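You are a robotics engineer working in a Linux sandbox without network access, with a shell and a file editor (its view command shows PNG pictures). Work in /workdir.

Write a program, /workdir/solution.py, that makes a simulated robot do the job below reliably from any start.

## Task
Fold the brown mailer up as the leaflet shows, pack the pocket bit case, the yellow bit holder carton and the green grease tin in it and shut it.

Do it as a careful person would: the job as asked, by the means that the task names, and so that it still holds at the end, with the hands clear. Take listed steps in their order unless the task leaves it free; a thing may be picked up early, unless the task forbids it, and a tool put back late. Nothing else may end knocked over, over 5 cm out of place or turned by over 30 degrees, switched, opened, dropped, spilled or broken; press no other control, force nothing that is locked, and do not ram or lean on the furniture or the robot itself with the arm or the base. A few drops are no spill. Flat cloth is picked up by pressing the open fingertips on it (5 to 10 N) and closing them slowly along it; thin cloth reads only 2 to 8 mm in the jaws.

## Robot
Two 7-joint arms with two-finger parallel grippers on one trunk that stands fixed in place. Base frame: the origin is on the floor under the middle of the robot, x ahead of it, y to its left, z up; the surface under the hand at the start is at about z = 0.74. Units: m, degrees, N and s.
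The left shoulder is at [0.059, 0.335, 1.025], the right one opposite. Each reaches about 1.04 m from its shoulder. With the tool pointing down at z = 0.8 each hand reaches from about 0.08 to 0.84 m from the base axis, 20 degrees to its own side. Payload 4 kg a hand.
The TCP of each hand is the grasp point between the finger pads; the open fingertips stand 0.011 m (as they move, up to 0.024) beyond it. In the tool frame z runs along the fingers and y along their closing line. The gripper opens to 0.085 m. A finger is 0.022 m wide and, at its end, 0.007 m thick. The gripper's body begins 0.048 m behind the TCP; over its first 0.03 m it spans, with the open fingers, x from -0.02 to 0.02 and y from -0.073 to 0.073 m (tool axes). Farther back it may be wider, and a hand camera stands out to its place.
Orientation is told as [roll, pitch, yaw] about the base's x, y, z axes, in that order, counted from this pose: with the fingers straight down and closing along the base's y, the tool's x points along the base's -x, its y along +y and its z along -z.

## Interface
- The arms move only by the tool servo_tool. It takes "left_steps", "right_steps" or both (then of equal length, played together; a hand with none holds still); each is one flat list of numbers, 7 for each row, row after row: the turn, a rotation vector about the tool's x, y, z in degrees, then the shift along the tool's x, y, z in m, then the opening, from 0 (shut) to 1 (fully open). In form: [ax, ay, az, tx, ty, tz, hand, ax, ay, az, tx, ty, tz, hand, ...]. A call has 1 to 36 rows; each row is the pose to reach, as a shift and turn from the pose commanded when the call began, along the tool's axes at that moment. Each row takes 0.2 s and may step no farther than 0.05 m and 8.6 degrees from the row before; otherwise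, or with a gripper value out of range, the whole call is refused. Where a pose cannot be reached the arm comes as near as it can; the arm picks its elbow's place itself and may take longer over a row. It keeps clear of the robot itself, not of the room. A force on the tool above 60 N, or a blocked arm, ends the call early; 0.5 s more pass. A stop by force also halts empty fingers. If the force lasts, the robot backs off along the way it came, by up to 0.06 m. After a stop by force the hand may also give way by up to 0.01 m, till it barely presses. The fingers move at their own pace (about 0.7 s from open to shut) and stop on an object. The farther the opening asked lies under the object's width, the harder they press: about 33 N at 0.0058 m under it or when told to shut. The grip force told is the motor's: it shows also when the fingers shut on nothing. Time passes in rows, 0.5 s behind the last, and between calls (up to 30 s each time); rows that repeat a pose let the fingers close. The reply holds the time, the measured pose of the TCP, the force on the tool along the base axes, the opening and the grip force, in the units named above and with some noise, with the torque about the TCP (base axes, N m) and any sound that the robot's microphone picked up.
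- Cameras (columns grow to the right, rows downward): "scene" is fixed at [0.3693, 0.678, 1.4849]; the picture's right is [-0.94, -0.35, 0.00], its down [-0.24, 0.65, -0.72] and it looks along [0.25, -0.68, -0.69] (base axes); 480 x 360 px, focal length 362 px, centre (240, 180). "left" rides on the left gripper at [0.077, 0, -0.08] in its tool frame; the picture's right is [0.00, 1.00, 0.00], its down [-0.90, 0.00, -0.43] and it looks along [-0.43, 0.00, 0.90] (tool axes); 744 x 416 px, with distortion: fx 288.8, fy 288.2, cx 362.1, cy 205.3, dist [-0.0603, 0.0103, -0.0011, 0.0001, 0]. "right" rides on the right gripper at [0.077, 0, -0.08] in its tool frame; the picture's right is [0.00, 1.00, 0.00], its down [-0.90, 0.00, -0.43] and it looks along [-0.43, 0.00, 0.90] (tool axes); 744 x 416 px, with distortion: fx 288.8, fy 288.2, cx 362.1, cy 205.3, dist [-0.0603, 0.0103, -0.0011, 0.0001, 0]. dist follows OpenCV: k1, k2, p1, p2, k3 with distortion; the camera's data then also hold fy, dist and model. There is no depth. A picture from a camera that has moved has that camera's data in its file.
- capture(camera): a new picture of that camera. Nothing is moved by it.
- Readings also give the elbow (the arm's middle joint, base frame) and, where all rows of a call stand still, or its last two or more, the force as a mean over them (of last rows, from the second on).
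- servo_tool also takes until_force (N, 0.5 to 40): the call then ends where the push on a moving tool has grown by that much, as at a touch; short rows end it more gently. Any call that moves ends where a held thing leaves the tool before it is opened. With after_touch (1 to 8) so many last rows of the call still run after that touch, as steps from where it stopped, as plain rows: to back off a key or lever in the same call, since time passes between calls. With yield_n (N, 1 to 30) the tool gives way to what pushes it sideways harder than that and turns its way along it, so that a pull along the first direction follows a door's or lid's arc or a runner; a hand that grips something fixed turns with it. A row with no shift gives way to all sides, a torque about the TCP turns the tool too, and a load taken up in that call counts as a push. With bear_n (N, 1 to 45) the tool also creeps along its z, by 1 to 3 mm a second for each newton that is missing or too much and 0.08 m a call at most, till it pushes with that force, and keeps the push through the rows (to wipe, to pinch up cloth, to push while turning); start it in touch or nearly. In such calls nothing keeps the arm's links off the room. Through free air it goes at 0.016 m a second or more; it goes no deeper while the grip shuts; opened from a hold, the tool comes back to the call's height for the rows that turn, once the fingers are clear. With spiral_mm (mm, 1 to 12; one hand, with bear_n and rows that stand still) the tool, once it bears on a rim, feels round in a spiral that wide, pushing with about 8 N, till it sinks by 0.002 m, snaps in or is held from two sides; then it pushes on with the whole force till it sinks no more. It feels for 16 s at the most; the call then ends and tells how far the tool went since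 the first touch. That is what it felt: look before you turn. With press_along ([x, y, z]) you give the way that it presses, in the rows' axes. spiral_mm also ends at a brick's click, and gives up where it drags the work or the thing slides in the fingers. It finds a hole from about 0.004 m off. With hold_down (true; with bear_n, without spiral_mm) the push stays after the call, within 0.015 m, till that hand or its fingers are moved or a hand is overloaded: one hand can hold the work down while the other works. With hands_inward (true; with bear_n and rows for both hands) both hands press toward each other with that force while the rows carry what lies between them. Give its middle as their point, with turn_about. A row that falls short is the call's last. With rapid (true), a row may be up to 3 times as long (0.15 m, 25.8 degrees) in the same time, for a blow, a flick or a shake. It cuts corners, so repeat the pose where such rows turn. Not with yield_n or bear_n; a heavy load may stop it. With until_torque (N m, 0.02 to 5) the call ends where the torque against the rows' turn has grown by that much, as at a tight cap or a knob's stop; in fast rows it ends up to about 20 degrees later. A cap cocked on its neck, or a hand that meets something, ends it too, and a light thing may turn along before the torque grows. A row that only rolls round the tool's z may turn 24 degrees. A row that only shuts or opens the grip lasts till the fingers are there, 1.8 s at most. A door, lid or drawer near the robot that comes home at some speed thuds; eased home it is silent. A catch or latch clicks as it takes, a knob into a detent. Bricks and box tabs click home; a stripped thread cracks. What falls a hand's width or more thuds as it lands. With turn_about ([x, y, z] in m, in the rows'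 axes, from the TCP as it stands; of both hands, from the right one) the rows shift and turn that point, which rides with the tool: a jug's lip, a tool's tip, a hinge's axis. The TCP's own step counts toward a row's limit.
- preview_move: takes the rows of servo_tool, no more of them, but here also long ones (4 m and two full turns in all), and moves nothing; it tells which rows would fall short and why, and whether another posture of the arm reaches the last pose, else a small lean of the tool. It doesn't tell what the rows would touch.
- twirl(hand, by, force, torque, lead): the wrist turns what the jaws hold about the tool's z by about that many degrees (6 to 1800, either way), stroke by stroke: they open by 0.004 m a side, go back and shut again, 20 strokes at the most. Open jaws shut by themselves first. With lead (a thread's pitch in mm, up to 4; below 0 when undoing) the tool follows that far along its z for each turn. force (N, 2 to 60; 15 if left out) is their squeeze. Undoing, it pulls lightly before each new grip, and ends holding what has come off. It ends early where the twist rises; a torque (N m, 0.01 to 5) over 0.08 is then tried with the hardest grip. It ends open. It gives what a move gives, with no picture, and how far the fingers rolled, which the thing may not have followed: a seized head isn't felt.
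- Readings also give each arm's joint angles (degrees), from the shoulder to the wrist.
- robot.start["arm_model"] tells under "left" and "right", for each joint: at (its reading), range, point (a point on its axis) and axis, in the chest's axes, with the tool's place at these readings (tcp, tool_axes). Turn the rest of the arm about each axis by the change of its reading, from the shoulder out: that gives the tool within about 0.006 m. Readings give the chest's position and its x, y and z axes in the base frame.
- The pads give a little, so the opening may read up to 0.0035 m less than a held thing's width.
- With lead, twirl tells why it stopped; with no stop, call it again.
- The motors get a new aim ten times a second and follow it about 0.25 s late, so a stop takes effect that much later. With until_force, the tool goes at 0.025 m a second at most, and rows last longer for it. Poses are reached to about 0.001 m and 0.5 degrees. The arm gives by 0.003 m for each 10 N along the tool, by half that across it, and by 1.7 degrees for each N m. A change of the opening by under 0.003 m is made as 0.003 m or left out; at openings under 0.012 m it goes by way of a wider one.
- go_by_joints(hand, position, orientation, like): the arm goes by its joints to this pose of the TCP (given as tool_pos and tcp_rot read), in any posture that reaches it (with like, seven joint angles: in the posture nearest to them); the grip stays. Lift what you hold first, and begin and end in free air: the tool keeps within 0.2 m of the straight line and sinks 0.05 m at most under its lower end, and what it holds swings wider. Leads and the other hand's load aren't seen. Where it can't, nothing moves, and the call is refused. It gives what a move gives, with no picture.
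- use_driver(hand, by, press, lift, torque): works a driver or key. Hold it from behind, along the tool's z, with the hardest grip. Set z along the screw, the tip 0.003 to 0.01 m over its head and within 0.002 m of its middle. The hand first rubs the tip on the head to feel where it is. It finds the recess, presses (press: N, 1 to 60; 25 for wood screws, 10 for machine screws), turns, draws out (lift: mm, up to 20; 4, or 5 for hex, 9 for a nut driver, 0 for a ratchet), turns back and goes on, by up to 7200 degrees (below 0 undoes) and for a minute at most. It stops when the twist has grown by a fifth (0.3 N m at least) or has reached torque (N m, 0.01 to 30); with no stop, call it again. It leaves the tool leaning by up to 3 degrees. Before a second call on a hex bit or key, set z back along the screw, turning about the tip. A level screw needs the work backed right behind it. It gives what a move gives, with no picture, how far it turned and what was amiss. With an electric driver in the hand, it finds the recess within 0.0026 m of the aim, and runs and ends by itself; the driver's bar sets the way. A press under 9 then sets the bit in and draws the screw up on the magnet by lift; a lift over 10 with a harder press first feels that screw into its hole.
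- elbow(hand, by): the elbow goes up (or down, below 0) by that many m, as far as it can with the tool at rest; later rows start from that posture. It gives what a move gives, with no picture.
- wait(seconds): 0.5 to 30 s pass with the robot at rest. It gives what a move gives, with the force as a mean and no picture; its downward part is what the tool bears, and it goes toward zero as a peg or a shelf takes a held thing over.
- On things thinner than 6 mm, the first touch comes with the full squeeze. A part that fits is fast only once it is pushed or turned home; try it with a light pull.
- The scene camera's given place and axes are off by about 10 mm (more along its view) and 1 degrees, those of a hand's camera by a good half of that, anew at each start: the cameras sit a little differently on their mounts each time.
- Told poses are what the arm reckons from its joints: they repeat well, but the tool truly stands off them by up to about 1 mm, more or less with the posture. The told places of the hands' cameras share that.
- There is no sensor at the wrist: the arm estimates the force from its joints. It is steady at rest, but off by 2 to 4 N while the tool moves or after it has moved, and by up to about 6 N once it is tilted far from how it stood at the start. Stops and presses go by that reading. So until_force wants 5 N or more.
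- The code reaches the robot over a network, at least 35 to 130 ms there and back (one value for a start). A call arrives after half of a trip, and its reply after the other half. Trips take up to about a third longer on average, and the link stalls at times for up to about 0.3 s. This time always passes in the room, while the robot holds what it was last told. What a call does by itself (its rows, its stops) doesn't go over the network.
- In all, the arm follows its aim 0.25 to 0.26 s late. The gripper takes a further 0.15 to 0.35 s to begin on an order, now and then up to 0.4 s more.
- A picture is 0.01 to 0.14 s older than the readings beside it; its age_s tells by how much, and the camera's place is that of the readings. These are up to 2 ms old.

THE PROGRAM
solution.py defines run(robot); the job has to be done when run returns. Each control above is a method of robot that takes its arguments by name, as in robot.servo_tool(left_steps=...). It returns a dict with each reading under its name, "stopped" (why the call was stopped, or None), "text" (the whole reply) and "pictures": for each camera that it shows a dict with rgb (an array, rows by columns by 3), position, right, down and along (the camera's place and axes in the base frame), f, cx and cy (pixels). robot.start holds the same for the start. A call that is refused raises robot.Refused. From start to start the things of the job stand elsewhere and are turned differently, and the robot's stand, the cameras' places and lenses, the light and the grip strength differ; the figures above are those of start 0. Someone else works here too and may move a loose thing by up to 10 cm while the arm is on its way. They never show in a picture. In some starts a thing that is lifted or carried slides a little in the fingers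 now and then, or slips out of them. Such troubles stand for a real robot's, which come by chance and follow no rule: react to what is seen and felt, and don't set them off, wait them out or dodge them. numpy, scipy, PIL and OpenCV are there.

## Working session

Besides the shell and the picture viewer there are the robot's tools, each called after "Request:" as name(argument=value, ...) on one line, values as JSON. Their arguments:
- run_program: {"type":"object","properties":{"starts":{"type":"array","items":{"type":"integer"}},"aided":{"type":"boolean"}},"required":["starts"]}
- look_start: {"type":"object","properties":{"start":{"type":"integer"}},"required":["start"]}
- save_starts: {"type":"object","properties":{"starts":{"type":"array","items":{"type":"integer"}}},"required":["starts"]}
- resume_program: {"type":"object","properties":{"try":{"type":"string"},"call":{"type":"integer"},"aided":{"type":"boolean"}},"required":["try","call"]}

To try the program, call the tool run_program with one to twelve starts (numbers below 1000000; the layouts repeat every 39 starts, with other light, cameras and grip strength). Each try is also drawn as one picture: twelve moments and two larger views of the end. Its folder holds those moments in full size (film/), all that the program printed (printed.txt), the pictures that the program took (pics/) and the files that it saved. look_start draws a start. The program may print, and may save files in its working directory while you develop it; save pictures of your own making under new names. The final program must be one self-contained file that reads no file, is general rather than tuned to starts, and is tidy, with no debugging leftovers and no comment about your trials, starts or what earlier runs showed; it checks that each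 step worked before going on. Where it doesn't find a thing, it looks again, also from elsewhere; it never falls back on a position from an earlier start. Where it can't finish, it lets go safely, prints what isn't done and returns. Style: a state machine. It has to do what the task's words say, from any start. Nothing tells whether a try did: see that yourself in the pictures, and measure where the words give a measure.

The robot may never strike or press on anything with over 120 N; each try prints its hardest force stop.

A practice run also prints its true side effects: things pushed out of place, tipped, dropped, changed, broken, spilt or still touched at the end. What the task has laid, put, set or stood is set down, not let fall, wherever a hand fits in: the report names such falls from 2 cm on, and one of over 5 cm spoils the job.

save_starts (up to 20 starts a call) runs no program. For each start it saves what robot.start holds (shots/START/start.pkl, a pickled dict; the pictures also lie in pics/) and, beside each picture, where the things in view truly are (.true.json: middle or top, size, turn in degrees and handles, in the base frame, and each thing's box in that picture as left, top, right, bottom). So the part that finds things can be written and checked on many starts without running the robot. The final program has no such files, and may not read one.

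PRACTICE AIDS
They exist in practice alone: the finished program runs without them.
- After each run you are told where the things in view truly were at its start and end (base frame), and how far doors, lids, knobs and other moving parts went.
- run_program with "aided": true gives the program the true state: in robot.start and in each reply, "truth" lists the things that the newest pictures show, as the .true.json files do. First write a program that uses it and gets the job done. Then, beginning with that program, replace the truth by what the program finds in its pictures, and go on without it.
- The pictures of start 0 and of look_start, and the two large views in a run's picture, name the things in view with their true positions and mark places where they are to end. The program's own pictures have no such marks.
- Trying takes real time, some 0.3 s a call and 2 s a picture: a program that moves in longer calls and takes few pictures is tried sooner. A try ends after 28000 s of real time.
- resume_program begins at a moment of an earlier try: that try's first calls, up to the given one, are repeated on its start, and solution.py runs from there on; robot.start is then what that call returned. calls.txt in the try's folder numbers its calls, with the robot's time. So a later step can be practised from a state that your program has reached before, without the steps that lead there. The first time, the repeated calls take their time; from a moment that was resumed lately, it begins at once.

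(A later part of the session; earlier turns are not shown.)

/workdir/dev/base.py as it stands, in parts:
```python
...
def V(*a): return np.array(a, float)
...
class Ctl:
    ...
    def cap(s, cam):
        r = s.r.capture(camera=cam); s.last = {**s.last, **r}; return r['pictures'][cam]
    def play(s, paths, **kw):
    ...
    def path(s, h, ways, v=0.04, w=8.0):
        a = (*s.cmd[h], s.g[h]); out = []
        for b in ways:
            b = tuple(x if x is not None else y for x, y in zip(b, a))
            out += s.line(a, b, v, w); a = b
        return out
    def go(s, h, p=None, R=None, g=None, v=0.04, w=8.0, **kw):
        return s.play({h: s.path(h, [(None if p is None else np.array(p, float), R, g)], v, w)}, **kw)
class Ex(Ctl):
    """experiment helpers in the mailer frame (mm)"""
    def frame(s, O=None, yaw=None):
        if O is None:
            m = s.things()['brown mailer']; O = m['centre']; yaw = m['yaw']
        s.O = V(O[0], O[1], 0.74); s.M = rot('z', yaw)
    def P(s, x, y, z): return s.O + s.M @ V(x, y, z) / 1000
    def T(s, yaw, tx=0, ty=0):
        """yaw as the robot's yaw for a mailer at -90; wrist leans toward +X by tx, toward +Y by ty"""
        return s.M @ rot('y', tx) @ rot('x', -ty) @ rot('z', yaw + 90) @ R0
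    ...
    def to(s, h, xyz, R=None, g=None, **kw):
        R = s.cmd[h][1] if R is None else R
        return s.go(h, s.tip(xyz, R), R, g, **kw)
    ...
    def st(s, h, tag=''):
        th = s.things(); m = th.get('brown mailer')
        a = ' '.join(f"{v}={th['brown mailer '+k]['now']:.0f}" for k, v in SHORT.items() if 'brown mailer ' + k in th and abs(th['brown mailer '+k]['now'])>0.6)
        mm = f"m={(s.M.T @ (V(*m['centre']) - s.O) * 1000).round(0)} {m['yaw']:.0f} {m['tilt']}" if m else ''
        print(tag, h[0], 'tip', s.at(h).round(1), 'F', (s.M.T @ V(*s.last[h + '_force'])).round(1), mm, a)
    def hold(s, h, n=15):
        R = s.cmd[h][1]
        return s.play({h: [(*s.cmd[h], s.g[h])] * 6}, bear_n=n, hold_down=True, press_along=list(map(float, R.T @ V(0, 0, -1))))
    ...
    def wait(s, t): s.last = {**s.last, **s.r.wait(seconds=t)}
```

Request:
resume_program(try="013_start22", call=10, aided=true)

```text
start 22: the program ran to its end; ended at 91 s after 38 calls; force stops 0; side effects: mailer is still touched; picture: runs/014_start22/film.png
truly, at the start (base frame, m): brown mailer middle [0.541, -0.007, 0.741], turned -106.0 degrees; pocket bit case middle [0.654, 0.299, 0.748], turned 17.0 degrees; brown mailer inside top [0.545, -0.008, 0.743], turned -106.0 degrees; yellow bit holder carton middle [0.497, -0.328, 0.748], turned -71.0 degrees; green grease tin middle [0.611, -0.317, 0.748], turned -60.0 degrees; brown mailer left front ear middle [0.497, 0.127, 0.741], turned to -0.0 degrees (shut 90.0, open 0.0); brown mailer left outer wall middle [0.576, 0.115, 0.741], turned to -0.0 degrees (shut 90.0, open 0.0); brown mailer left wall top middle [0.585, 0.146, 0.741], turned to -0.0 degrees (shut 90.0, open 0.0); brown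 mailer left inner wall middle [0.593, 0.177, 0.741], turned to -0.0 degrees (shut 90.0, open 0.0); brown mailer left back ear middle [0.649, 0.084, 0.741], turned to 0.0 degrees (shut 90.0, open 0.0); brown mailer front wall middle [0.464, 0.015, 0.741], turned to 0.0 degrees (shut 90.0, open 0.0); brown mailer back wall middle [0.619, -0.029, 0.741], turned to -0.0 degrees (shut 90.0, open 0.0); brown mailer left lid wing middle [0.724, 0.053, 0.741], turned to 0.0 degrees (shut 90.0, open 0.0); brown mailer right inner wall middle [0.489, -0.191, 0.741], turned to -0.0 degrees (shut 90.0, open 0.0); brown mailer right wall top middle [0.497, -0.161, 0.741], turned to -0.0 degrees (shut 90.0, open 0.0); brown mailer lid middle [0.694, -0.051, 0.741], turned to -0.0 degrees (shut 90.0, open 0.0)
truly, at the end (base frame, m): brown mailer middle [0.478, -0.003, 0.741], turned -106.0 degrees; pocket bit case middle [0.654, 0.299, 0.748], turned 17.0 degrees; brown mailer inside top [0.481, -0.004, 0.743], turned -106.0 degrees; yellow bit holder carton middle [0.497, -0.328, 0.748], turned -71.0 degrees; green grease tin middle [0.611, -0.317, 0.748], turned -60.0 degrees; brown mailer front wall middle [0.403, 0.018, 0.754], turned to 26.6 degrees (shut 90.0, open 0.0); brown mailer back wall middle [0.555, -0.025, 0.742], turned to 0.0 degrees (shut 90.0, open 0.0); brown mailer right outer wall middle [0.442, -0.125, 0.742], turned to 0.2 degrees (shut 90.0, open 0.0); brown mailer right back ear middle [0.521, -0.138, 0.742], turned to 0.1 degrees (shut 90.0, open 0.0); brown mailer right wall top middle [0.433, -0.157, 0.742], turned to -0.0 degrees (shut 90.0, open 0.0); brown mailer right front ear middle [0.372, -0.095, 0.754], turned to 0.0 degrees (shut 90.0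, open 0.0); brown mailer left front ear middle [0.437, 0.131, 0.754], turned to 0.0 degrees (shut 90.0, open 0.0); brown mailer right inner wall middle [0.425, -0.187, 0.742], turned to -0.0 degrees (shut 90.0, open 0.0); brown mailer lid middle [0.631, -0.047, 0.742], turned to -0.0 degrees (shut 90.0, open 0.0); brown mailer right lid wing middle [0.601, -0.151, 0.742], turned to 0.0 degrees (shut 90.0, open 0.0); brown mailer left back ear middle [0.586, 0.088, 0.742], turned to 0.1 degrees (shut 90.0, open 0.0)
truly, parts that move: brown mailer left front ear turns from 90 (shut) to 0 (open) degrees: -0 at the start, -0 to -0 on the way, 0 at the end; brown mailer left outer wall turns from 90 (shut) to 0 (open) degrees: -0 at the start, -0 to 0.2 on the way, 0.1 at the end; brown mailer left wall top turns from 90 (shut) to 0 (open) degrees: -0 at the start, -0 to -0 on the way, -0 at the end; brown mailer left inner wall turns from 90 (shut) to 0 (open) degrees: -0 at the start, -0 to -0 on the way, -0 at the end; brown mailer left back ear turns from 90 (shut) to 0 (open) degrees: 0 at the start, 0 to 0.1 on the way, 0.1 at the end; brown mailer front wall turns from 90 (shut) to 0 (open) degrees: 0 at the start, 0 to 58.2 on the way, 26.6 at the end; brown mailer back wall turns from 90 (shut) to 0 (open) degrees: -0 at the start, -0 to -0 on the way, 0 at the end; brown mailer left lid wing turns from 90 (shut) to 0 (open) degrees: 0 at the start, 0 to 0 on the way, 0 at the end
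 r tip [40.5 10.6  6.9] F [ 6.3 -3.4 30.7] m=[0. 0. 1.] -96 0 
STOP None ["left hand out of reach, approached as far as the arm can: row 4 (row 4: the arm would meet the robot's body; short by 0.022 m and 0.0 degrees)"]
 l tip [-39.5 -90.3 -39.7] F [-1.1 -0.9 -1.4] m=[-1. -0.  1.] -96 0 
-30 l tip [-39.1 -91.5 -30.1] F [-0.7 -3.  -3.3] m=[-1. -0.  1.] -96 0 F=3
-25 l tip [-38.9 -91.  -26. ] F [ 0.6 -1.6 -4.9] m=[-1. -0.  1.] -96 0 F=7
-20 l tip [-39.5 -91.1 -20.4] F [-0.4 -3.  -5.6] m=[-1.  1.  1.] -96 0 F=11
-15 l tip [-38.9 -90.9 -16.6] F [-1.  -2.9 -7.1] m=[-1.  1.  2.] -96 0 F=15
-10 l tip [-39.  -91.4 -10.8] F [-1.5 -2.  -5.3] m=[-1.  2.  1.] -97 0 F=18
-5 l tip [-39.4 -91.1  -6.9] F [-2.4 -2.9 -6.7] m=[-1.  3.  2.] -97 0 F=21
0 l tip [-38.9 -91.2  -1.2] F [-0.9 -2.  -7.1] m=[-1.  3.  2.] -97 0 F=25
-30 l tip [-39.1 -90.2 -30.4] F [-2.  -0.1 -0.8] m=[-2.  3.  1.] -97 0 F=9
0 l tip [-39.2 -91.2  -1.5] F [-2.6 -1.7 -6.4] m=[-2.  3.  1.] -97 0 F=24
10 l tip [-39.1 -91.    9.4] F [-1.4 -1.  -1.5] m=[-2.  3.  1.] -97 0 F=32
-30 l tip [-39.  -90.4 -30.3] F [-0.   0.1 -1.8] m=[-2.  3.  1.] -98 0 F=13
-80 l tip [-39.5 -82.9  11.9] F [-1.6 -7.4 -4.6] m=[-3.  5.  1.] -98 0 F=38
-70 l tip [-39.6 -72.7  12.1] F [-1.3 -8.  -2.6] m=[-4.  6.  1.] -99 0 F=45
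-60 l tip [-41.6 -64.7   9.9] F [ -5.  -10.2  -4.9] m=[-5. 10.  1.] -101 0 F=46
-100 l tip [ -39.1 -101.2   11.9] F [-1.6 -0.7 -2.2] m=[-5. 10.  1.] -101 0 F=21
 l tip [ -39.4 -101.6   24.5] F [ 0.2 -2.3 -0.1] m=[-5. 10.  1.] -101 0 F=28
-90 l tip [-40.3 -97.6  25.6] F [ -2.9 -11.7   4.9] m=[-5. 13.  1.] -102 0 F=30
-80 l tip [-41.6 -89.4  26.4] F [ -5.9 -15.2   5.3] m=[-4. 19.  1.] -104 0 F=32
-70 l tip [-40.  -76.9  26.8] F [ -2.8 -12.5   6. ] m=[-3. 23.  1.] -106 0 F=45
-63 l tip [-38.2 -66.5  26.2] F [-1.1 -6.8  2.3] m=[-3. 23.  1.] -106 0 F=58
-110 l tip [ -39.2 -110.7   25.1] F [ 1.3  0.1 -1.4] m=[-3. 23.  1.] -106 0 F=27
wait l tip [ -39.4 -110.5   25. ] F [ 1.3  0.2 -1.5] m=[-3. 23.  1.] -106 0 F=27
-63 l tip [-39.2 -63.1  34.5] F [ 0.1  0.3 -0.9] m=[-3. 23.  1.] -106 0 F=27
-55 l tip [-39.5 -55.1  35. ] F [ 0.1  0.2 -0.9] m=[-3. 23.  1.] -106 0 F=27
-48 l tip [-39.  -48.3  34.9] F [ 0.6 -1.3 -1.4] m=[-3. 23.  1.] -106 0 F=27
-40 l tip [-39.1 -40.4  34.8] F [ 1.1 -0.3 -1.2] m=[-3. 23.  1.] -106 0 F=27
-110 l tip [ -39.3 -110.8   34.7] F [-0.5  0.3 -0.5] m=[-3. 23.  1.] -106 0 F=27
wait l tip [ -39.2 -110.8   34.7] F [-0.8  0.4 -0.5] m=[-3. 23.  1.] -106 0 F=27
```

```bash
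cd /workdir
cat dev/base.py > solution.py; cat >> solution.py <<'E'
def run(robot):
    c = Ex(robot); c.frame(); T = c.T
    c.to('right', (100, 10, 150), T(-120, 0), 0.0)
    c.to('right', (0, 35, 40), T(-180, 15, 35), 0.0)
    c.to('right', (0, 35, 12))
    c.hold('right', 35); c.st('right'); c.frame()
    def pose(th, r=45):
        b = np.clip(100 - th, 0, 50); R = T(0, 0, -b); t = np.radians(th)
        q = c.P(-22, -51.5 - r * np.cos(t) - 1.4 * np.sin(t), 1.4 + r * np.sin(t) - 1.4 * np.cos(t))
        return q - R @ V(-0.011, 0, 0.024), R, 0.0
    def arc(a, b):
        n = int(abs(b - a) / 6) + 1
        c.play({'left': c.path('left', [pose(t) for t in np.linspace(a, b, n + 1)], 0.01)}); c.st('left', b)
    c.to('left', (-22, -130, 100), T(0, 0, -35), 0.0)
    c.to('left', (-22, -130, -35)); c.play({'left': c.path('left', [pose(-25)])})
    arc(-25, 60); arc(60, 10); arc(10, 90); arc(90, 25); c.frame()
    arc(25, 90); c.wait(20); c.st('left', 'wait'); arc(90, 25); c.frame()
    arc(25, 110); arc(110, 35); c.frame()
    arc(35, 125)
    c.go('right', c.cmd['right'][0] + V(0.01, -0.01, 0.04)); c.st('left');c.go('right', c.cmd['right'][0] + V(0.0, -0.2, 0.1)); c.st('left')
    arc(125, 150); arc(150, 60); c.frame()
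    arc(60, 174); arc(174, 60)
    c.wait(20); c.st('left', 'wait')
    c.cap('scene')
E
```

```text
(no output)
```

Request:
resume_program(try="013_start22", call=10, aided=true)

```text
start 22: the program ran to its end; ended at 128 s after 25 calls; force stops 0; side effects: none; picture: runs/015_start22/film.png
truly, at the start (base frame, m): brown mailer middle [0.541, -0.007, 0.741], turned -106.0 degrees; pocket bit case middle [0.654, 0.299, 0.748], turned 17.0 degrees; brown mailer inside top [0.545, -0.008, 0.743], turned -106.0 degrees; yellow bit holder carton middle [0.497, -0.328, 0.748], turned -71.0 degrees; green grease tin middle [0.611, -0.317, 0.748], turned -60.0 degrees; brown mailer left front ear middle [0.497, 0.127, 0.741], turned to -0.0 degrees (shut 90.0, open 0.0); brown mailer left outer wall middle [0.576, 0.115, 0.741], turned to -0.0 degrees (shut 90.0, open 0.0); brown mailer left wall top middle [0.585, 0.146, 0.741], turned to -0.0 degrees (shut 90.0, open 0.0); brown mailer left inner wall middle [0.593, 0.177, 0.741], turned to -0.0 degrees (shut 90.0, open 0.0); brown mailer left back ear middle [0.649, 0.084, 0.741], turned to 0.0 degrees (shut 90.0, open 0.0); brown mailer front wall middle [0.464, 0.015, 0.741], turned to 0.0 degrees (shut 90.0, open 0.0); brown mailer back wall middle [0.619, -0.029, 0.741], turned to -0.0 degrees (shut 90.0, open 0.0); brown mailer left lid wing middle [0.724, 0.053, 0.741], turned to 0.0 degrees (shut 90.0, open 0.0); brown mailer right inner wall middle [0.489, -0.191, 0.741], turned to -0.0 degrees (shut 90.0, open 0.0); brown mailer right wall top middle [0.497, -0.161, 0.741], turned to -0.0 degrees (shut 90.0, open 0.0); brown mailer lid middle [0.694, -0.051, 0.741],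 turned to -0.0 degrees (shut 90.0, open 0.0)
truly, at the end (base frame, m): brown mailer middle [0.592, -0.028, 0.743], turned -107.0 degrees; pocket bit case middle [0.654, 0.299, 0.748], turned 17.0 degrees; brown mailer inside top [0.596, -0.03, 0.745], turned -107.0 degrees; yellow bit holder carton middle [0.497, -0.328, 0.748], turned -71.0 degrees; green grease tin middle [0.611, -0.317, 0.748], turned -60.0 degrees; brown mailer front wall middle [0.529, -0.009, 0.77], turned to 57.4 degrees (shut 90.0, open 0.0); brown mailer right inner wall middle [0.537, -0.212, 0.744], turned to -0.0 degrees (shut 90.0, open 0.0); brown mailer right wall top middle [0.546, -0.181, 0.744], turned to -0.0 degrees (shut 90.0, open 0.0); brown mailer left front ear middle [0.563, 0.103, 0.769], turned to -0.9 degrees (shut 90.0, open 0.0); brown mailer right front ear middle [0.495, -0.122, 0.769], turned to -1.3 degrees (shut 90.0, open 0.0); brown mailer right outer wall middle [0.555, -0.15, 0.744], turned to 0.3 degrees (shut 90.0, open 0.0); brown mailer right back ear middle [0.634, -0.164, 0.743], turned to 0.5 degrees (shut 90.0, open 0.0); brown mailer left outer wall middle [0.629, 0.094, 0.744], turned to 0.3 degrees (shut 90.0, open 0.0); brown mailer left wall top middle [0.638, 0.125, 0.744], turned to -0.0 degrees (shut 90.0, open 0.0); brown mailer right lid wing middle [0.714, -0.178, 0.743], turned to 0.0 degrees (shut 90.0, open 0.0); brown mailer left inner wall middle [0.647, 0.155, 0.744], turned to -0.0 degrees (shut 90.0, open 0.0)
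truly, parts that move: brown mailer left front ear turns from 90 (shut) to 0 (open) degrees: -0 at the start, -1.4 to -0 on the way, -0.9 at the end; brown mailer left outer wall turns from 90 (shut) to 0 (open) degrees: -0 at the start, -0 to 3.3 on the way, 0.3 at the end; brown mailer left wall top turns from 90 (shut) to 0 (open) degrees: -0 at the start, -0 to -0 on the way, -0 at the end; brown mailer left inner wall turns from 90 (shut) to 0 (open) degrees: -0 at the start, -0 to -0 on the way, -0 at the end; brown mailer left back ear turns from 90 (shut) to 0 (open) degrees: 0 at the start, 0 to 0.3 on the way, 0.3 at the end; brown mailer front wall turns from 90 (shut) to 0 (open) degrees: 0 at the start, 0 to 121.4 on the way, 57.4 at the end; brown mailer back wall turns from 90 (shut) to 0 (open) degrees: -0 at the start, -0 to 18.8 on the way, 2.2 at the end; brown mailer left lid wing turns from 90 (shut) to 0 (open) degrees: 0 at the start, 0 to 0 on the way, 0 at the end
 r tip [-0.2 35.3  8.4] F [ 9.4 -4.9 35.5] m=[0. 0. 1.] -96 0 
60 l tip [-22.7 -85.2  33.2] F [-1.7 -3.9 -3.1] m=[-1.  4. 18.] -96 19 F=11 B=19 lo=3 ro=3
10 l tip [ -22.  -103.1   -0.8] F [-1.4 -1.  -2.3] m=[-1.  1.  5.] -96 4 F=6 B=5 lo=1 ro=1
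90 l tip [-22.3 -66.3  46. ] F [-0.3 -5.5  0.9] m=[-1.  6. 16.] -96 17 F=56 B=17 lfe=-1 rfe=-1 lo=3 ro=4
25 l tip [ -22.6 -100.3   10.7] F [ 0.1 -1.5 -1.4] m=[-1.  4.  1.] -96 0 F=26 B=7 rfe=-1 lo=1 ro=1
90 l tip [-21.4 -65.3  45.9] F [ 1.5 -4.9  0.1] m=[ 1.  2. 15.] -96 15 F=64 B=15 lfe=-1 rfe=-2 lo=3 ro=3
wait l tip [-21.5 -64.9  45.7] F [ 1.3 -4.  -0.7] m=[-0.  2. 15.] -96 15 F=64 B=15 lfe=-1 rfe=-2 lo=3 ro=3
25 l tip [-22.7 -99.8  10.5] F [-0.6 -1.6 -2.3] m=[0. 0. 1.] -96 0 F=36 B=7 lfe=-1 rfe=-1 lo=1 ro=1
110 l tip [-21.2 -52.2  44.5] F [ 1.7 -5.7 -0.2] m=[0. 0. 8.] -96 8 F=103 B=8 lfe=-1 rfe=-1 lo=2 ro=2
35 l tip [-22.7 -96.7  17.7] F [-1.9 -0.8 -1.3] m=[0. 0. 1.] -96 0 F=51 B=6 lfe=-1 rfe=-1 lo=1 ro=1
125 l tip [-20.9 -40.6  40.7] F [ 2.5 -4.  -0.5] m=[0. 0. 2.] -96 0 F=121 B=6 lfe=-1 rfe=-1 lo=1 ro=1
 l tip [-22.3 -37.7  39.3] F [ 0.7  0.1 -1. ] m=[ 1. 44.  7.] -100 6 F=64 B=6 lfe=-1 rfe=-1
 l tip [-22.4 -37.8  39. ] F [ 0.6  0.2 -1.3] m=[ 1. 45.  7.] -100 6 F=63 B=6 lfe=-1 rfe=-1
150 l tip [-21.6 -24.2  24.9] F [ 1.   0.2 -1.4] m=[ 2. 61.  7.] -102 6 F=61 B=6 lfe=-1 rfe=-1
60 l tip [-21.7 -83.7  33.3] F [-0.1 -0.5  0.6] m=[ 2. 61.  7.] -102 6 F=60 B=6 lfe=-1 rfe=-1
174 l tip [-21.5 -18.7  10.8] F [-0.1 -4.2  4.2] m=[ 1. 75.  1.] -107 0 F=57 B=2 lfe=-1 rfe=-1
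60 l tip [-21.8 -83.9  33.2] F [ 0.4 -0.8 -1.4] m=[ 1. 75.  3.] -107 2 F=57 lfe=-1 rfe=-1
wait l tip [-21.8 -83.9  33.2] F [ 0.5 -1.  -1.1] m=[ 1. 75.  3.] -107 2 F=57 lfe=-1 rfe=-1
```

```bash
cd /workdir
cat dev/base.py > solution.py; cat >> solution.py <<'E'
def run(robot):
    c = Ex(robot); c.frame(); T = c.T
    c.to('right', (100, 10, 150), T(-120, 0), 1.0)
    R = T(-180, 0, 35)
    c.go('right', c.P(10, 28, 40) - R[:, 2] * 0.011, R, 1.0)
    c.go('right', c.P(10, 28, 12) - R[:, 2] * 0.011, R, 1.0)
    c.hold('right', 40); c.st('right'); c.frame()
    def pose(th, r=45):
        b = np.clip(100 - th, 10, 50); R = T(0, 0, -b); t = np.radians(th)
        q = c.P(0, -51.5 - r * np.cos(t) - 1.4 * np.sin(t), 1.4 + r * np.sin(t) - 1.4 * np.cos(t))
        return q - R @ V(-0.011, 0, 0.024), R, 0.0
    def arc(a, b):
        n = int(abs(b - a) / 6) + 1
        c.play({'left': c.path('left', [pose(t) for t in np.linspace(a, b, n + 1)], 0.01)}); c.st('left', b)
    def wait(t): c.wait(t); c.st('left', 'wait%d' % t)
    c.to('left', (-40, -130, 100), T(0, 0, -25), 0.0)
    c.to('left', (-20, -130, -35)); c.play({'left': c.path('left', [pose(-25)])})
    arc(-25, 90); arc(90, 20); c.frame(); wait(30)
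    arc(20, 90); arc(90, 20); c.frame()
    arc(20, 90); wait(30); arc(90, 20); wait(5); wait(30); c.frame()
    arc(20, 135); arc(135, 40); c.frame()
    arc(40, 135); wait(10); arc(135, 40); c.frame()
    arc(40, 160); arc(160, 60); c.frame()
    arc(60, 176); arc(176, 60); c.frame()
    arc(60, 176); wait(30); arc(176, 60); wait(5); wait(30); wait(30)
    c.cap('scene')
E
```

```text
(no output)
```

Request:
resume_program(try="013_start22", call=10, aided=true)

```text
start 22: the program ran to its end; ended at 310 s after 33 calls; force stops 0; side effects: mailer is still touched; picture: runs/016_start22/film.png
truly, at the start (base frame, m): brown mailer middle [0.541, -0.007, 0.741], turned -106.0 degrees; pocket bit case middle [0.654, 0.299, 0.748], turned 17.0 degrees; brown mailer inside top [0.545, -0.008, 0.743], turned -106.0 degrees; yellow bit holder carton middle [0.497, -0.328, 0.748], turned -71.0 degrees; green grease tin middle [0.611, -0.317, 0.748], turned -60.0 degrees; brown mailer left front ear middle [0.497, 0.127, 0.741], turned to -0.0 degrees (shut 90.0, open 0.0); brown mailer left outer wall middle [0.576, 0.115, 0.741], turned to -0.0 degrees (shut 90.0, open 0.0); brown mailer left wall top middle [0.585, 0.146, 0.741], turned to -0.0 degrees (shut 90.0, open 0.0); brown mailer left inner wall middle [0.593, 0.177, 0.741], turned to -0.0 degrees (shut 90.0, open 0.0); brown mailer left back ear middle [0.649, 0.084, 0.741], turned to 0.0 degrees (shut 90.0, open 0.0); brown mailer front wall middle [0.464, 0.015, 0.741], turned to 0.0 degrees (shut 90.0, open 0.0); brown mailer back wall middle [0.619, -0.029, 0.741], turned to -0.0 degrees (shut 90.0, open 0.0); brown mailer left lid wing middle [0.724, 0.053, 0.741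], turned to 0.0 degrees (shut 90.0, open 0.0); brown mailer right inner wall middle [0.489, -0.191, 0.741], turned to -0.0 degrees (shut 90.0, open 0.0); brown mailer right wall top middle [0.497, -0.161, 0.741], turned to -0.0 degrees (shut 90.0, open 0.0); brown mailer lid middle [0.694, -0.051, 0.741], turned to -0.0 degrees (shut 90.0, open 0.0)
truly, at the end (base frame, m): brown mailer middle [0.461, -0.001, 0.741], turned -96.0 degrees; pocket bit case middle [0.654, 0.299, 0.748], turned 17.0 degrees; brown mailer inside top [0.465, -0.001, 0.743], turned -96.0 degrees; yellow bit holder carton middle [0.497, -0.328, 0.748], turned -71.0 degrees; green grease tin middle [0.611, -0.317, 0.748], turned -60.0 degrees; brown mailer back wall middle [0.541, -0.009, 0.742], turned to 0.1 degrees (shut 90.0, open 0.0); brown mailer front wall middle [0.413, 0.004, 0.77], turned to 96.8 degrees (shut 90.0, open 0.0); brown mailer right back ear middle [0.527, -0.126, 0.742], turned to 0.1 degrees (shut 90.0, open 0.0); brown mailer right front ear middle [0.385, -0.104, 0.771], turned to -45.3 degrees (shut 90.0, open 0.0); brown mailer left front ear middle [0.408, 0.116, 0.771], turned to -45.3 degrees (shut 90.0, open 0.0); brown mailer right outer wall middle [0.447, -0.128, 0.742], turned to 0.1 degrees (shut 90.0, open 0.0); brown mailer lid middle [0.619, -0.017, 0.742], turned to -0.1 degrees (shut 90.0, open 0.0); brown mailer left back ear middle [0.552, 0.108, 0.742], turned to 0.0 degrees (shut 90.0, open 0.0); brown mailer left outer wall middle [0.474, 0.126, 0.742], turned to 0.1 degrees (shut 90.0, open 0.0); brown mailer right wall top middle [0.444, -0.16, 0.742], turned to -0.0 degrees (shut 90.0, open 0.0); brown mailer right lid wing middle [0.608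, -0.125, 0.742], turned to 0.0 degrees (shut 90.0, open 0.0)
truly, parts that move: brown mailer left front ear turns from 90 (shut) to 0 (open) degrees: -0 at the start, -78.9 to -0 on the way, -45.3 at the end; brown mailer left outer wall turns from 90 (shut) to 0 (open) degrees: -0 at the start, -0 to 0.9 on the way, 0.1 at the end; brown mailer left wall top turns from 90 (shut) to 0 (open) degrees: -0 at the start, -0 to -0 on the way, -0 at the end; brown mailer left inner wall turns from 90 (shut) to 0 (open) degrees: -0 at the start, -0 to -0 on the way, -0 at the end; brown mailer left back ear turns from 90 (shut) to 0 (open) degrees: 0 at the start, 0 to 0 on the way, 0 at the end; brown mailer front wall turns from 90 (shut) to 0 (open) degrees: 0 at the start, 0 to 161.5 on the way, 96.8 at the end; brown mailer back wall turns from 90 (shut) to 0 (open) degrees: -0 at the start, -0 to 0.9 on the way, 0.1 at the end; brown mailer left lid wing turns from 90 (shut) to 0 (open) degrees: 0 at the start, 0 to 0 on the way, 0 at the end
 r tip [ 9.6 20.8 -2.7] F [10.  -8.1 40.2] m=[0. 0. 1.] -96 0 
90 l tip [ -0.4 -68.   42.7] F [ 0.5 -4.3 -4.2] m=[-1.  2.  2.] -96 1 F=81 B=1 lo=1 ro=1
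20 l tip [   0.4 -101.5    7.1] F [ 0.2 -0.5 -2.4] m=[-1.  2.  1.] -96 0 F=46 lo=1 ro=1
wait30 l tip [   1.6 -103.9    7.4] F [-0.1 -0.8 -2.7] m=[-1.  1.  1.] -96 0 F=46 lo=1 ro=1
90 l tip [  0.3 -65.2  45.4] F [-1.1 -3.8 -0.2] m=[-1.  1.  1.] -96 0 F=87 lo=1 ro=1
20 l tip [   0.2 -102.3    7.5] F [-1.3 -1.  -2. ] m=[-1.  1.  1.] -96 0 F=47 lo=1 ro=1
90 l tip [  0.3 -65.7  45.9] F [ 0.1 -3.7  0.3] m=[0. 0. 1.] -96 0 F=87 lo=1 ro=1
wait30 l tip [  0.5 -65.2  45.7] F [-0.1 -2.7  0.2] m=[-0.  1.  1.] -96 0 F=87 lo=1 ro=1
20 l tip [ 1.000e-01 -1.022e+02  7.600e+00] F [-1.7 -1.1 -3.1] m=[-0.  1.  1.] -96 0 F=50 lo=1 ro=1
wait5 l tip [  -0.  -102.2    7.7] F [-1.8 -1.  -3.1] m=[-0.  1.  1.] -96 0 F=50 lo=1 ro=1
wait30 l tip [  -0.  -102.2    7.7] F [-1.7 -1.  -3.1] m=[-0.  1.  1.] -96 0 F=50 lo=1 ro=1
135 l tip [  0.6 -32.1  35. ] F [-0.9 -1.4  1.3] m=[0. 0. 1.] -96 0 F=132
40 l tip [  0.7 -94.9  21.2] F [-0.2 -1.4 -0.9] m=[0. 0. 1.] -96 0 F=67
135 l tip [  1.  -32.7  33.7] F [ 1.1 -3.   2.2] m=[-1. -0.  1.] -96 0 F=132
wait10 l tip [  0.5 -32.4  33.3] F [ 0.3 -2.   1.5] m=[-1. -0.  1.] -96 0 F=133
40 l tip [ -0.1 -94.9  20.3] F [-1.1 -0.9 -0.2] m=[-1. -0.  1.] -96 0 F=79
160 l tip [  0.4 -24.5  24.7] F [ -5.  -11.6  17.6] m=[0. 0. 1.] -96 0 F=147 lfe=-26 rfe=-26
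60 l tip [  0.5 -84.   33. ] F [-0.1 -1.2 -0.8] m=[0. 0. 1.] -96 0 F=83 lfe=-15 rfe=-15
176 l tip [  0.2 -19.4  14.5] F [-5.9 -9.5 22.1] m=[-0.  1.  1.] -96 0 F=161 lfe=-77 rfe=-77
60 l tip [  0.5 -83.6  33.2] F [ 0.  -0.1 -0.9] m=[-0.  1.  1.] -96 0 F=89 lfe=-38 rfe=-38
176 l tip [ -0.1 -19.9  14.7] F [-5.3 -9.5 21.1] m=[0. 0. 1.] -96 0 F=161 lfe=-78 rfe=-78
wait30 l tip [  0.  -19.4  14.5] F [-5.6 -8.1 22.4] m=[0. 0. 1.] -96 0 F=162 lfe=-79 rfe=-79
60 l tip [ -0.  -83.9  32.8] F [ 1.2 -1.6 -0.2] m=[0. 0. 1.] -96 0 F=97 lfe=-45 rfe=-45
wait5 l tip [ -0.1 -83.9  32.6] F [ 1.2 -1.5  0.1] m=[0. 0. 1.] -96 0 F=97 lfe=-45 rfe=-45
wait30 l tip [ -0.1 -83.9  32.6] F [ 0.9 -1.6  0.2] m=[-0.  1.  1.] -96 0 F=97 lfe=-45 rfe=-45
wait30 l tip [ -0.1 -83.9  32.6] F [ 1.1 -1.4  0.3] m=[-0.  1.  1.] -96 0 F=97 lfe=-45 rfe=-45
```

```bash
cd /workdir
cat dev/base.py > solution.py; cat >> solution.py <<'E'
def run(robot):
    c = Ex(robot); c.frame(); T = c.T
    c.to('right', (100, 10, 150), T(-120, 0), 1.0)
    R = T(-180, 0, 35)
    c.go('right', c.P(10, 28, 40) - R[:, 2] * 0.011, R, 1.0)
    c.go('right', c.P(10, 28, 12) - R[:, 2] * 0.011, R, 1.0)
    c.hold('right', 40); c.st('right'); c.frame()
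    def pose(th, r=45):
        b = np.clip(100 - th, 10, 50); R = T(0, 0, -b); t = np.radians(th)
        q = c.P(0, -51.5 - r * np.cos(t) - 1.4 * np.sin(t), 1.4 + r * np.sin(t) - 1.4 * np.cos(t))
        return q - R @ V(-0.011, 0, 0.024), R, 0.0
    def arc(a, b, q=False):
        n = int(abs(b - a) / 6) + 1
        c.play({'left': c.path('left', [pose(t) for t in np.linspace(a, b, n + 1)], 0.01)})
        if not q: c.st('left', b)
    c.to('left', (-40, -130, 100), T(0, 0, -25), 0.0)
    c.to('left', (-20, -130, -35)); c.play({'left': c.path('left', [pose(-25)])})
    arc(-25, 120, 1); arc(120, 50); c.frame()
    for a, t in ((120, 0), (120, 10), (138, 0), (138, 0), (138, 0), (138, 3), (138, 10), (138, 30), (138, 90), (143, 0), (143, 30)):
        arc(50, a); t0 = time.time()
        for k in range(0, t, 30): c.wait(min(30, t))
        print('dwell', t, end=' '); arc(a, 50)
E
```

```text
(no output)
```

Request:
resume_program(try="013_start22", call=10, aided=true)

```text
start 22: the program ran to its end; ended at 308 s after 39 calls; force stops 0; side effects: mailer is still touched; picture: runs/017_start22/film.png
truly, at the start (base frame, m): brown mailer middle [0.541, -0.007, 0.741], turned -106.0 degrees; pocket bit case middle [0.654, 0.299, 0.748], turned 17.0 degrees; brown mailer inside top [0.545, -0.008, 0.743], turned -106.0 degrees; yellow bit holder carton middle [0.497, -0.328, 0.748], turned -71.0 degrees; green grease tin middle [0.611, -0.317, 0.748], turned -60.0 degrees; brown mailer left front ear middle [0.497, 0.127, 0.741], turned to -0.0 degrees (shut 90.0, open 0.0); brown mailer left outer wall middle [0.576, 0.115, 0.741], turned to -0.0 degrees (shut 90.0, open 0.0); brown mailer left wall top middle [0.585, 0.146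, 0.741], turned to -0.0 degrees (shut 90.0, open 0.0); brown mailer left inner wall middle [0.593, 0.177, 0.741], turned to -0.0 degrees (shut 90.0, open 0.0); brown mailer left back ear middle [0.649, 0.084, 0.741], turned to 0.0 degrees (shut 90.0, open 0.0); brown mailer front wall middle [0.464, 0.015, 0.741], turned to 0.0 degrees (shut 90.0, open 0.0); brown mailer back wall middle [0.619, -0.029, 0.741], turned to -0.0 degrees (shut 90.0, open 0.0); brown mailer left lid wing middle [0.724, 0.053, 0.741], turned to 0.0 degrees (shut 90.0, open 0.0); brown mailer right inner wall middle [0.489, -0.191, 0.741], turned to -0.0 degrees (shut 90.0, open 0.0); brown mailer right wall top middle [0.497, -0.161, 0.741], turned to -0.0 degrees (shut 90.0, open 0.0); brown mailer lid middle [0.694, -0.051, 0.741], turned to -0.0 degrees (shut 90.0, open 0.0)
truly, at the end (base frame, m): brown mailer middle [0.461, 0.0, 0.741], turned -96.0 degrees; pocket bit case middle [0.654, 0.299, 0.748], turned 17.0 degrees; brown mailer inside top [0.465, -0.001, 0.743], turned -96.0 degrees; yellow bit holder carton middle [0.497, -0.328, 0.748], turned -71.0 degrees; green grease tin middle [0.611, -0.317, 0.748], turned -60.0 degrees; brown mailer back wall middle [0.541, -0.009, 0.742], turned to 0.1 degrees (shut 90.0, open 0.0); brown mailer front wall middle [0.406, 0.006, 0.77], turned to 82.0 degrees (shut 90.0, open 0.0); brown mailer right back ear middle [0.527, -0.125, 0.742], turned to 0.1 degrees (shut 90.0, open 0.0); brown mailer right outer wall middle [0.447, -0.127, 0.742], turned to 0.1 degrees (shut 90.0, open 0.0); brown mailer lid middle [0.62, -0.017, 0.742], turned to -0.1 degrees (shut 90.0, open 0.0); brown mailer right front ear middle [0.393, -0.111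, 0.769], turned to -1.1 degrees (shut 90.0, open 0.0); brown mailer left front ear middle [0.418, 0.122, 0.769], turned to -1.1 degrees (shut 90.0, open 0.0); brown mailer left back ear middle [0.552, 0.108, 0.742], turned to 0.0 degrees (shut 90.0, open 0.0); brown mailer left outer wall middle [0.475, 0.127, 0.742], turned to 0.1 degrees (shut 90.0, open 0.0); brown mailer right wall top middle [0.444, -0.159, 0.742], turned to -0.0 degrees (shut 90.0, open 0.0); brown mailer right lid wing middle [0.608, -0.125, 0.742], turned to 0.0 degrees (shut 90.0, open 0.0)
truly, parts that move: brown mailer left front ear turns from 90 (shut) to 0 (open) degrees: -0 at the start, -6.1 to -0 on the way, -1.1 at the end; brown mailer left outer wall turns from 90 (shut) to 0 (open) degrees: -0 at the start, -0 to 0.9 on the way, 0.1 at the end; brown mailer left wall top turns from 90 (shut) to 0 (open) degrees: -0 at the start, -0 to -0 on the way, -0 at the end; brown mailer left inner wall turns from 90 (shut) to 0 (open) degrees: -0 at the start, -0 to -0 on the way, -0 at the end; brown mailer left back ear turns from 90 (shut) to 0 (open) degrees: 0 at the start, 0 to 0 on the way, 0 at the end; brown mailer front wall turns from 90 (shut) to 0 (open) degrees: 0 at the start, 0 to 137.7 on the way, 82 at the end; brown mailer back wall turns from 90 (shut) to 0 (open) degrees: -0 at the start, -0 to 0.2 on the way, 0.1 at the end; brown mailer left lid wing turns from 90 (shut) to 0 (open) degrees: 0 at the start, 0 to 0 on the way, 0 at the end
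 r tip [ 9.8 20.1 -2.7] F [ 9.7 -9.2 41.6] m=[0. 0. 1.] -96 0 
50 l tip [  0.1 -88.   26.3] F [-0.1  0.9 -0.2] m=[-1.  2.  1.] -96 0 F=65 lo=1 ro=1
120 l tip [  0.7 -41.1  39.9] F [ 2.  -3.4  1.5] m=[-1. -0.  1.] -96 0 F=119 lo=1 ro=1
dwell 0 50 l tip [ -0.1 -88.   27. ] F [-0.6 -0.2 -1.1] m=[-1.  1.  1.] -96 0 F=67 lo=1 ro=1
120 l tip [  0.6 -41.2  39.9] F [ 0.8 -3.  -0.1] m=[-1.  1.  1.] -96 0 F=118 lo=1 ro=1
dwell 10 50 l tip [ -0.5 -88.1  26.4] F [-2.8 -1.8 -1.6] m=[-1.  1.  1.] -96 0 F=70 lo=1 ro=1
138 l tip [  0.4 -30.4  32.1] F [ 0.7 -3.7  3.7] m=[-1.  1.  1.] -96 0 F=135 lfe=-1 rfe=-1
dwell 0 50 l tip [  0.  -88.   26.3] F [-0.9 -1.1 -0.8] m=[-1.  1.  1.] -96 0 F=74 lfe=-1 rfe=-1
138 l tip [  0.2 -30.2  31.8] F [ 0.5 -3.3  2.4] m=[-1.  1.  1.] -96 0 F=135 lfe=-2 rfe=-2
dwell 0 50 l tip [ -0.2 -88.7  26.2] F [ 0.7 -0.8 -1.6] m=[-1.  1.  1.] -96 0 F=76 lfe=-1 rfe=-1
138 l tip [  0.  -30.1  31.8] F [ 0.2 -3.6  3.3] m=[-1.  1.  1.] -96 0 F=135 lfe=-2 rfe=-2
dwell 0 50 l tip [  0.2 -89.3  26.3] F [-0.9 -2.  -1.9] m=[-1.  1.  1.] -96 0 F=77 lfe=-1 rfe=-1
138 l tip [  0.2 -29.8  31.7] F [ 1.  -3.9  2.5] m=[-1.  2.  1.] -96 0 F=135 lfe=-2 rfe=-2
dwell 3 50 l tip [ -0.1 -88.7  26.8] F [-0.7 -2.6 -2.7] m=[-1.  2.  1.] -96 0 F=80 lfe=-1 rfe=-1
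138 l tip [  0.3 -30.   32. ] F [ 1.4 -3.4  2.5] m=[-1.  2.  1.] -96 0 F=135 lfe=-2 rfe=-2
dwell 10 50 l tip [ -0.4 -88.3  26.4] F [-1.7  0.8 -0.1] m=[-2.  2.  1.] -96 0 F=80 lfe=-1 rfe=-1
138 l tip [ -0.1 -30.   31.9] F [-0.7 -3.2  0.9] m=[-2.  2.  1.] -96 0 F=135 lfe=-1 rfe=-1
dwell 30 50 l tip [  0.  -88.1  26.5] F [-1.9 -0.4 -2.1] m=[-2.  2.  1.] -96 0 F=80 lfe=-1 rfe=-1
138 l tip [ -0.3 -29.6  31.5] F [ 1.3 -3.2  3.9] m=[-2.  3.  1.] -96 0 F=135 lfe=-2 rfe=-2
dwell 90 50 l tip [ -0.5 -88.   26.4] F [ 0.2 -1.7 -2.6] m=[-2.  4.  1.] -96 0 F=80 lfe=-1 rfe=-1
143 l tip [  0.1 -27.7  30.1] F [ 0.3 -4.   4.3] m=[-2.  4.  1.] -96 0 F=137 lfe=-4 rfe=-4
dwell 0 50 l tip [ -0.2 -89.   26.6] F [ 0.2 -1.2 -0.7] m=[-2.  4.  1.] -96 0 F=81 lfe=-1 rfe=-1
143 l tip [  0.4 -27.7  30.1] F [-0.8 -3.1  5.8] m=[-3.  4.  1.] -96 0 F=137 lfe=-4 rfe=-4
dwell 30 50 l tip [ -0.4 -88.6  25.9] F [ 0.2 -1.4 -0.6] m=[-3.  4.  1.] -96 0 F=82 lfe=-1 rfe=-1
```

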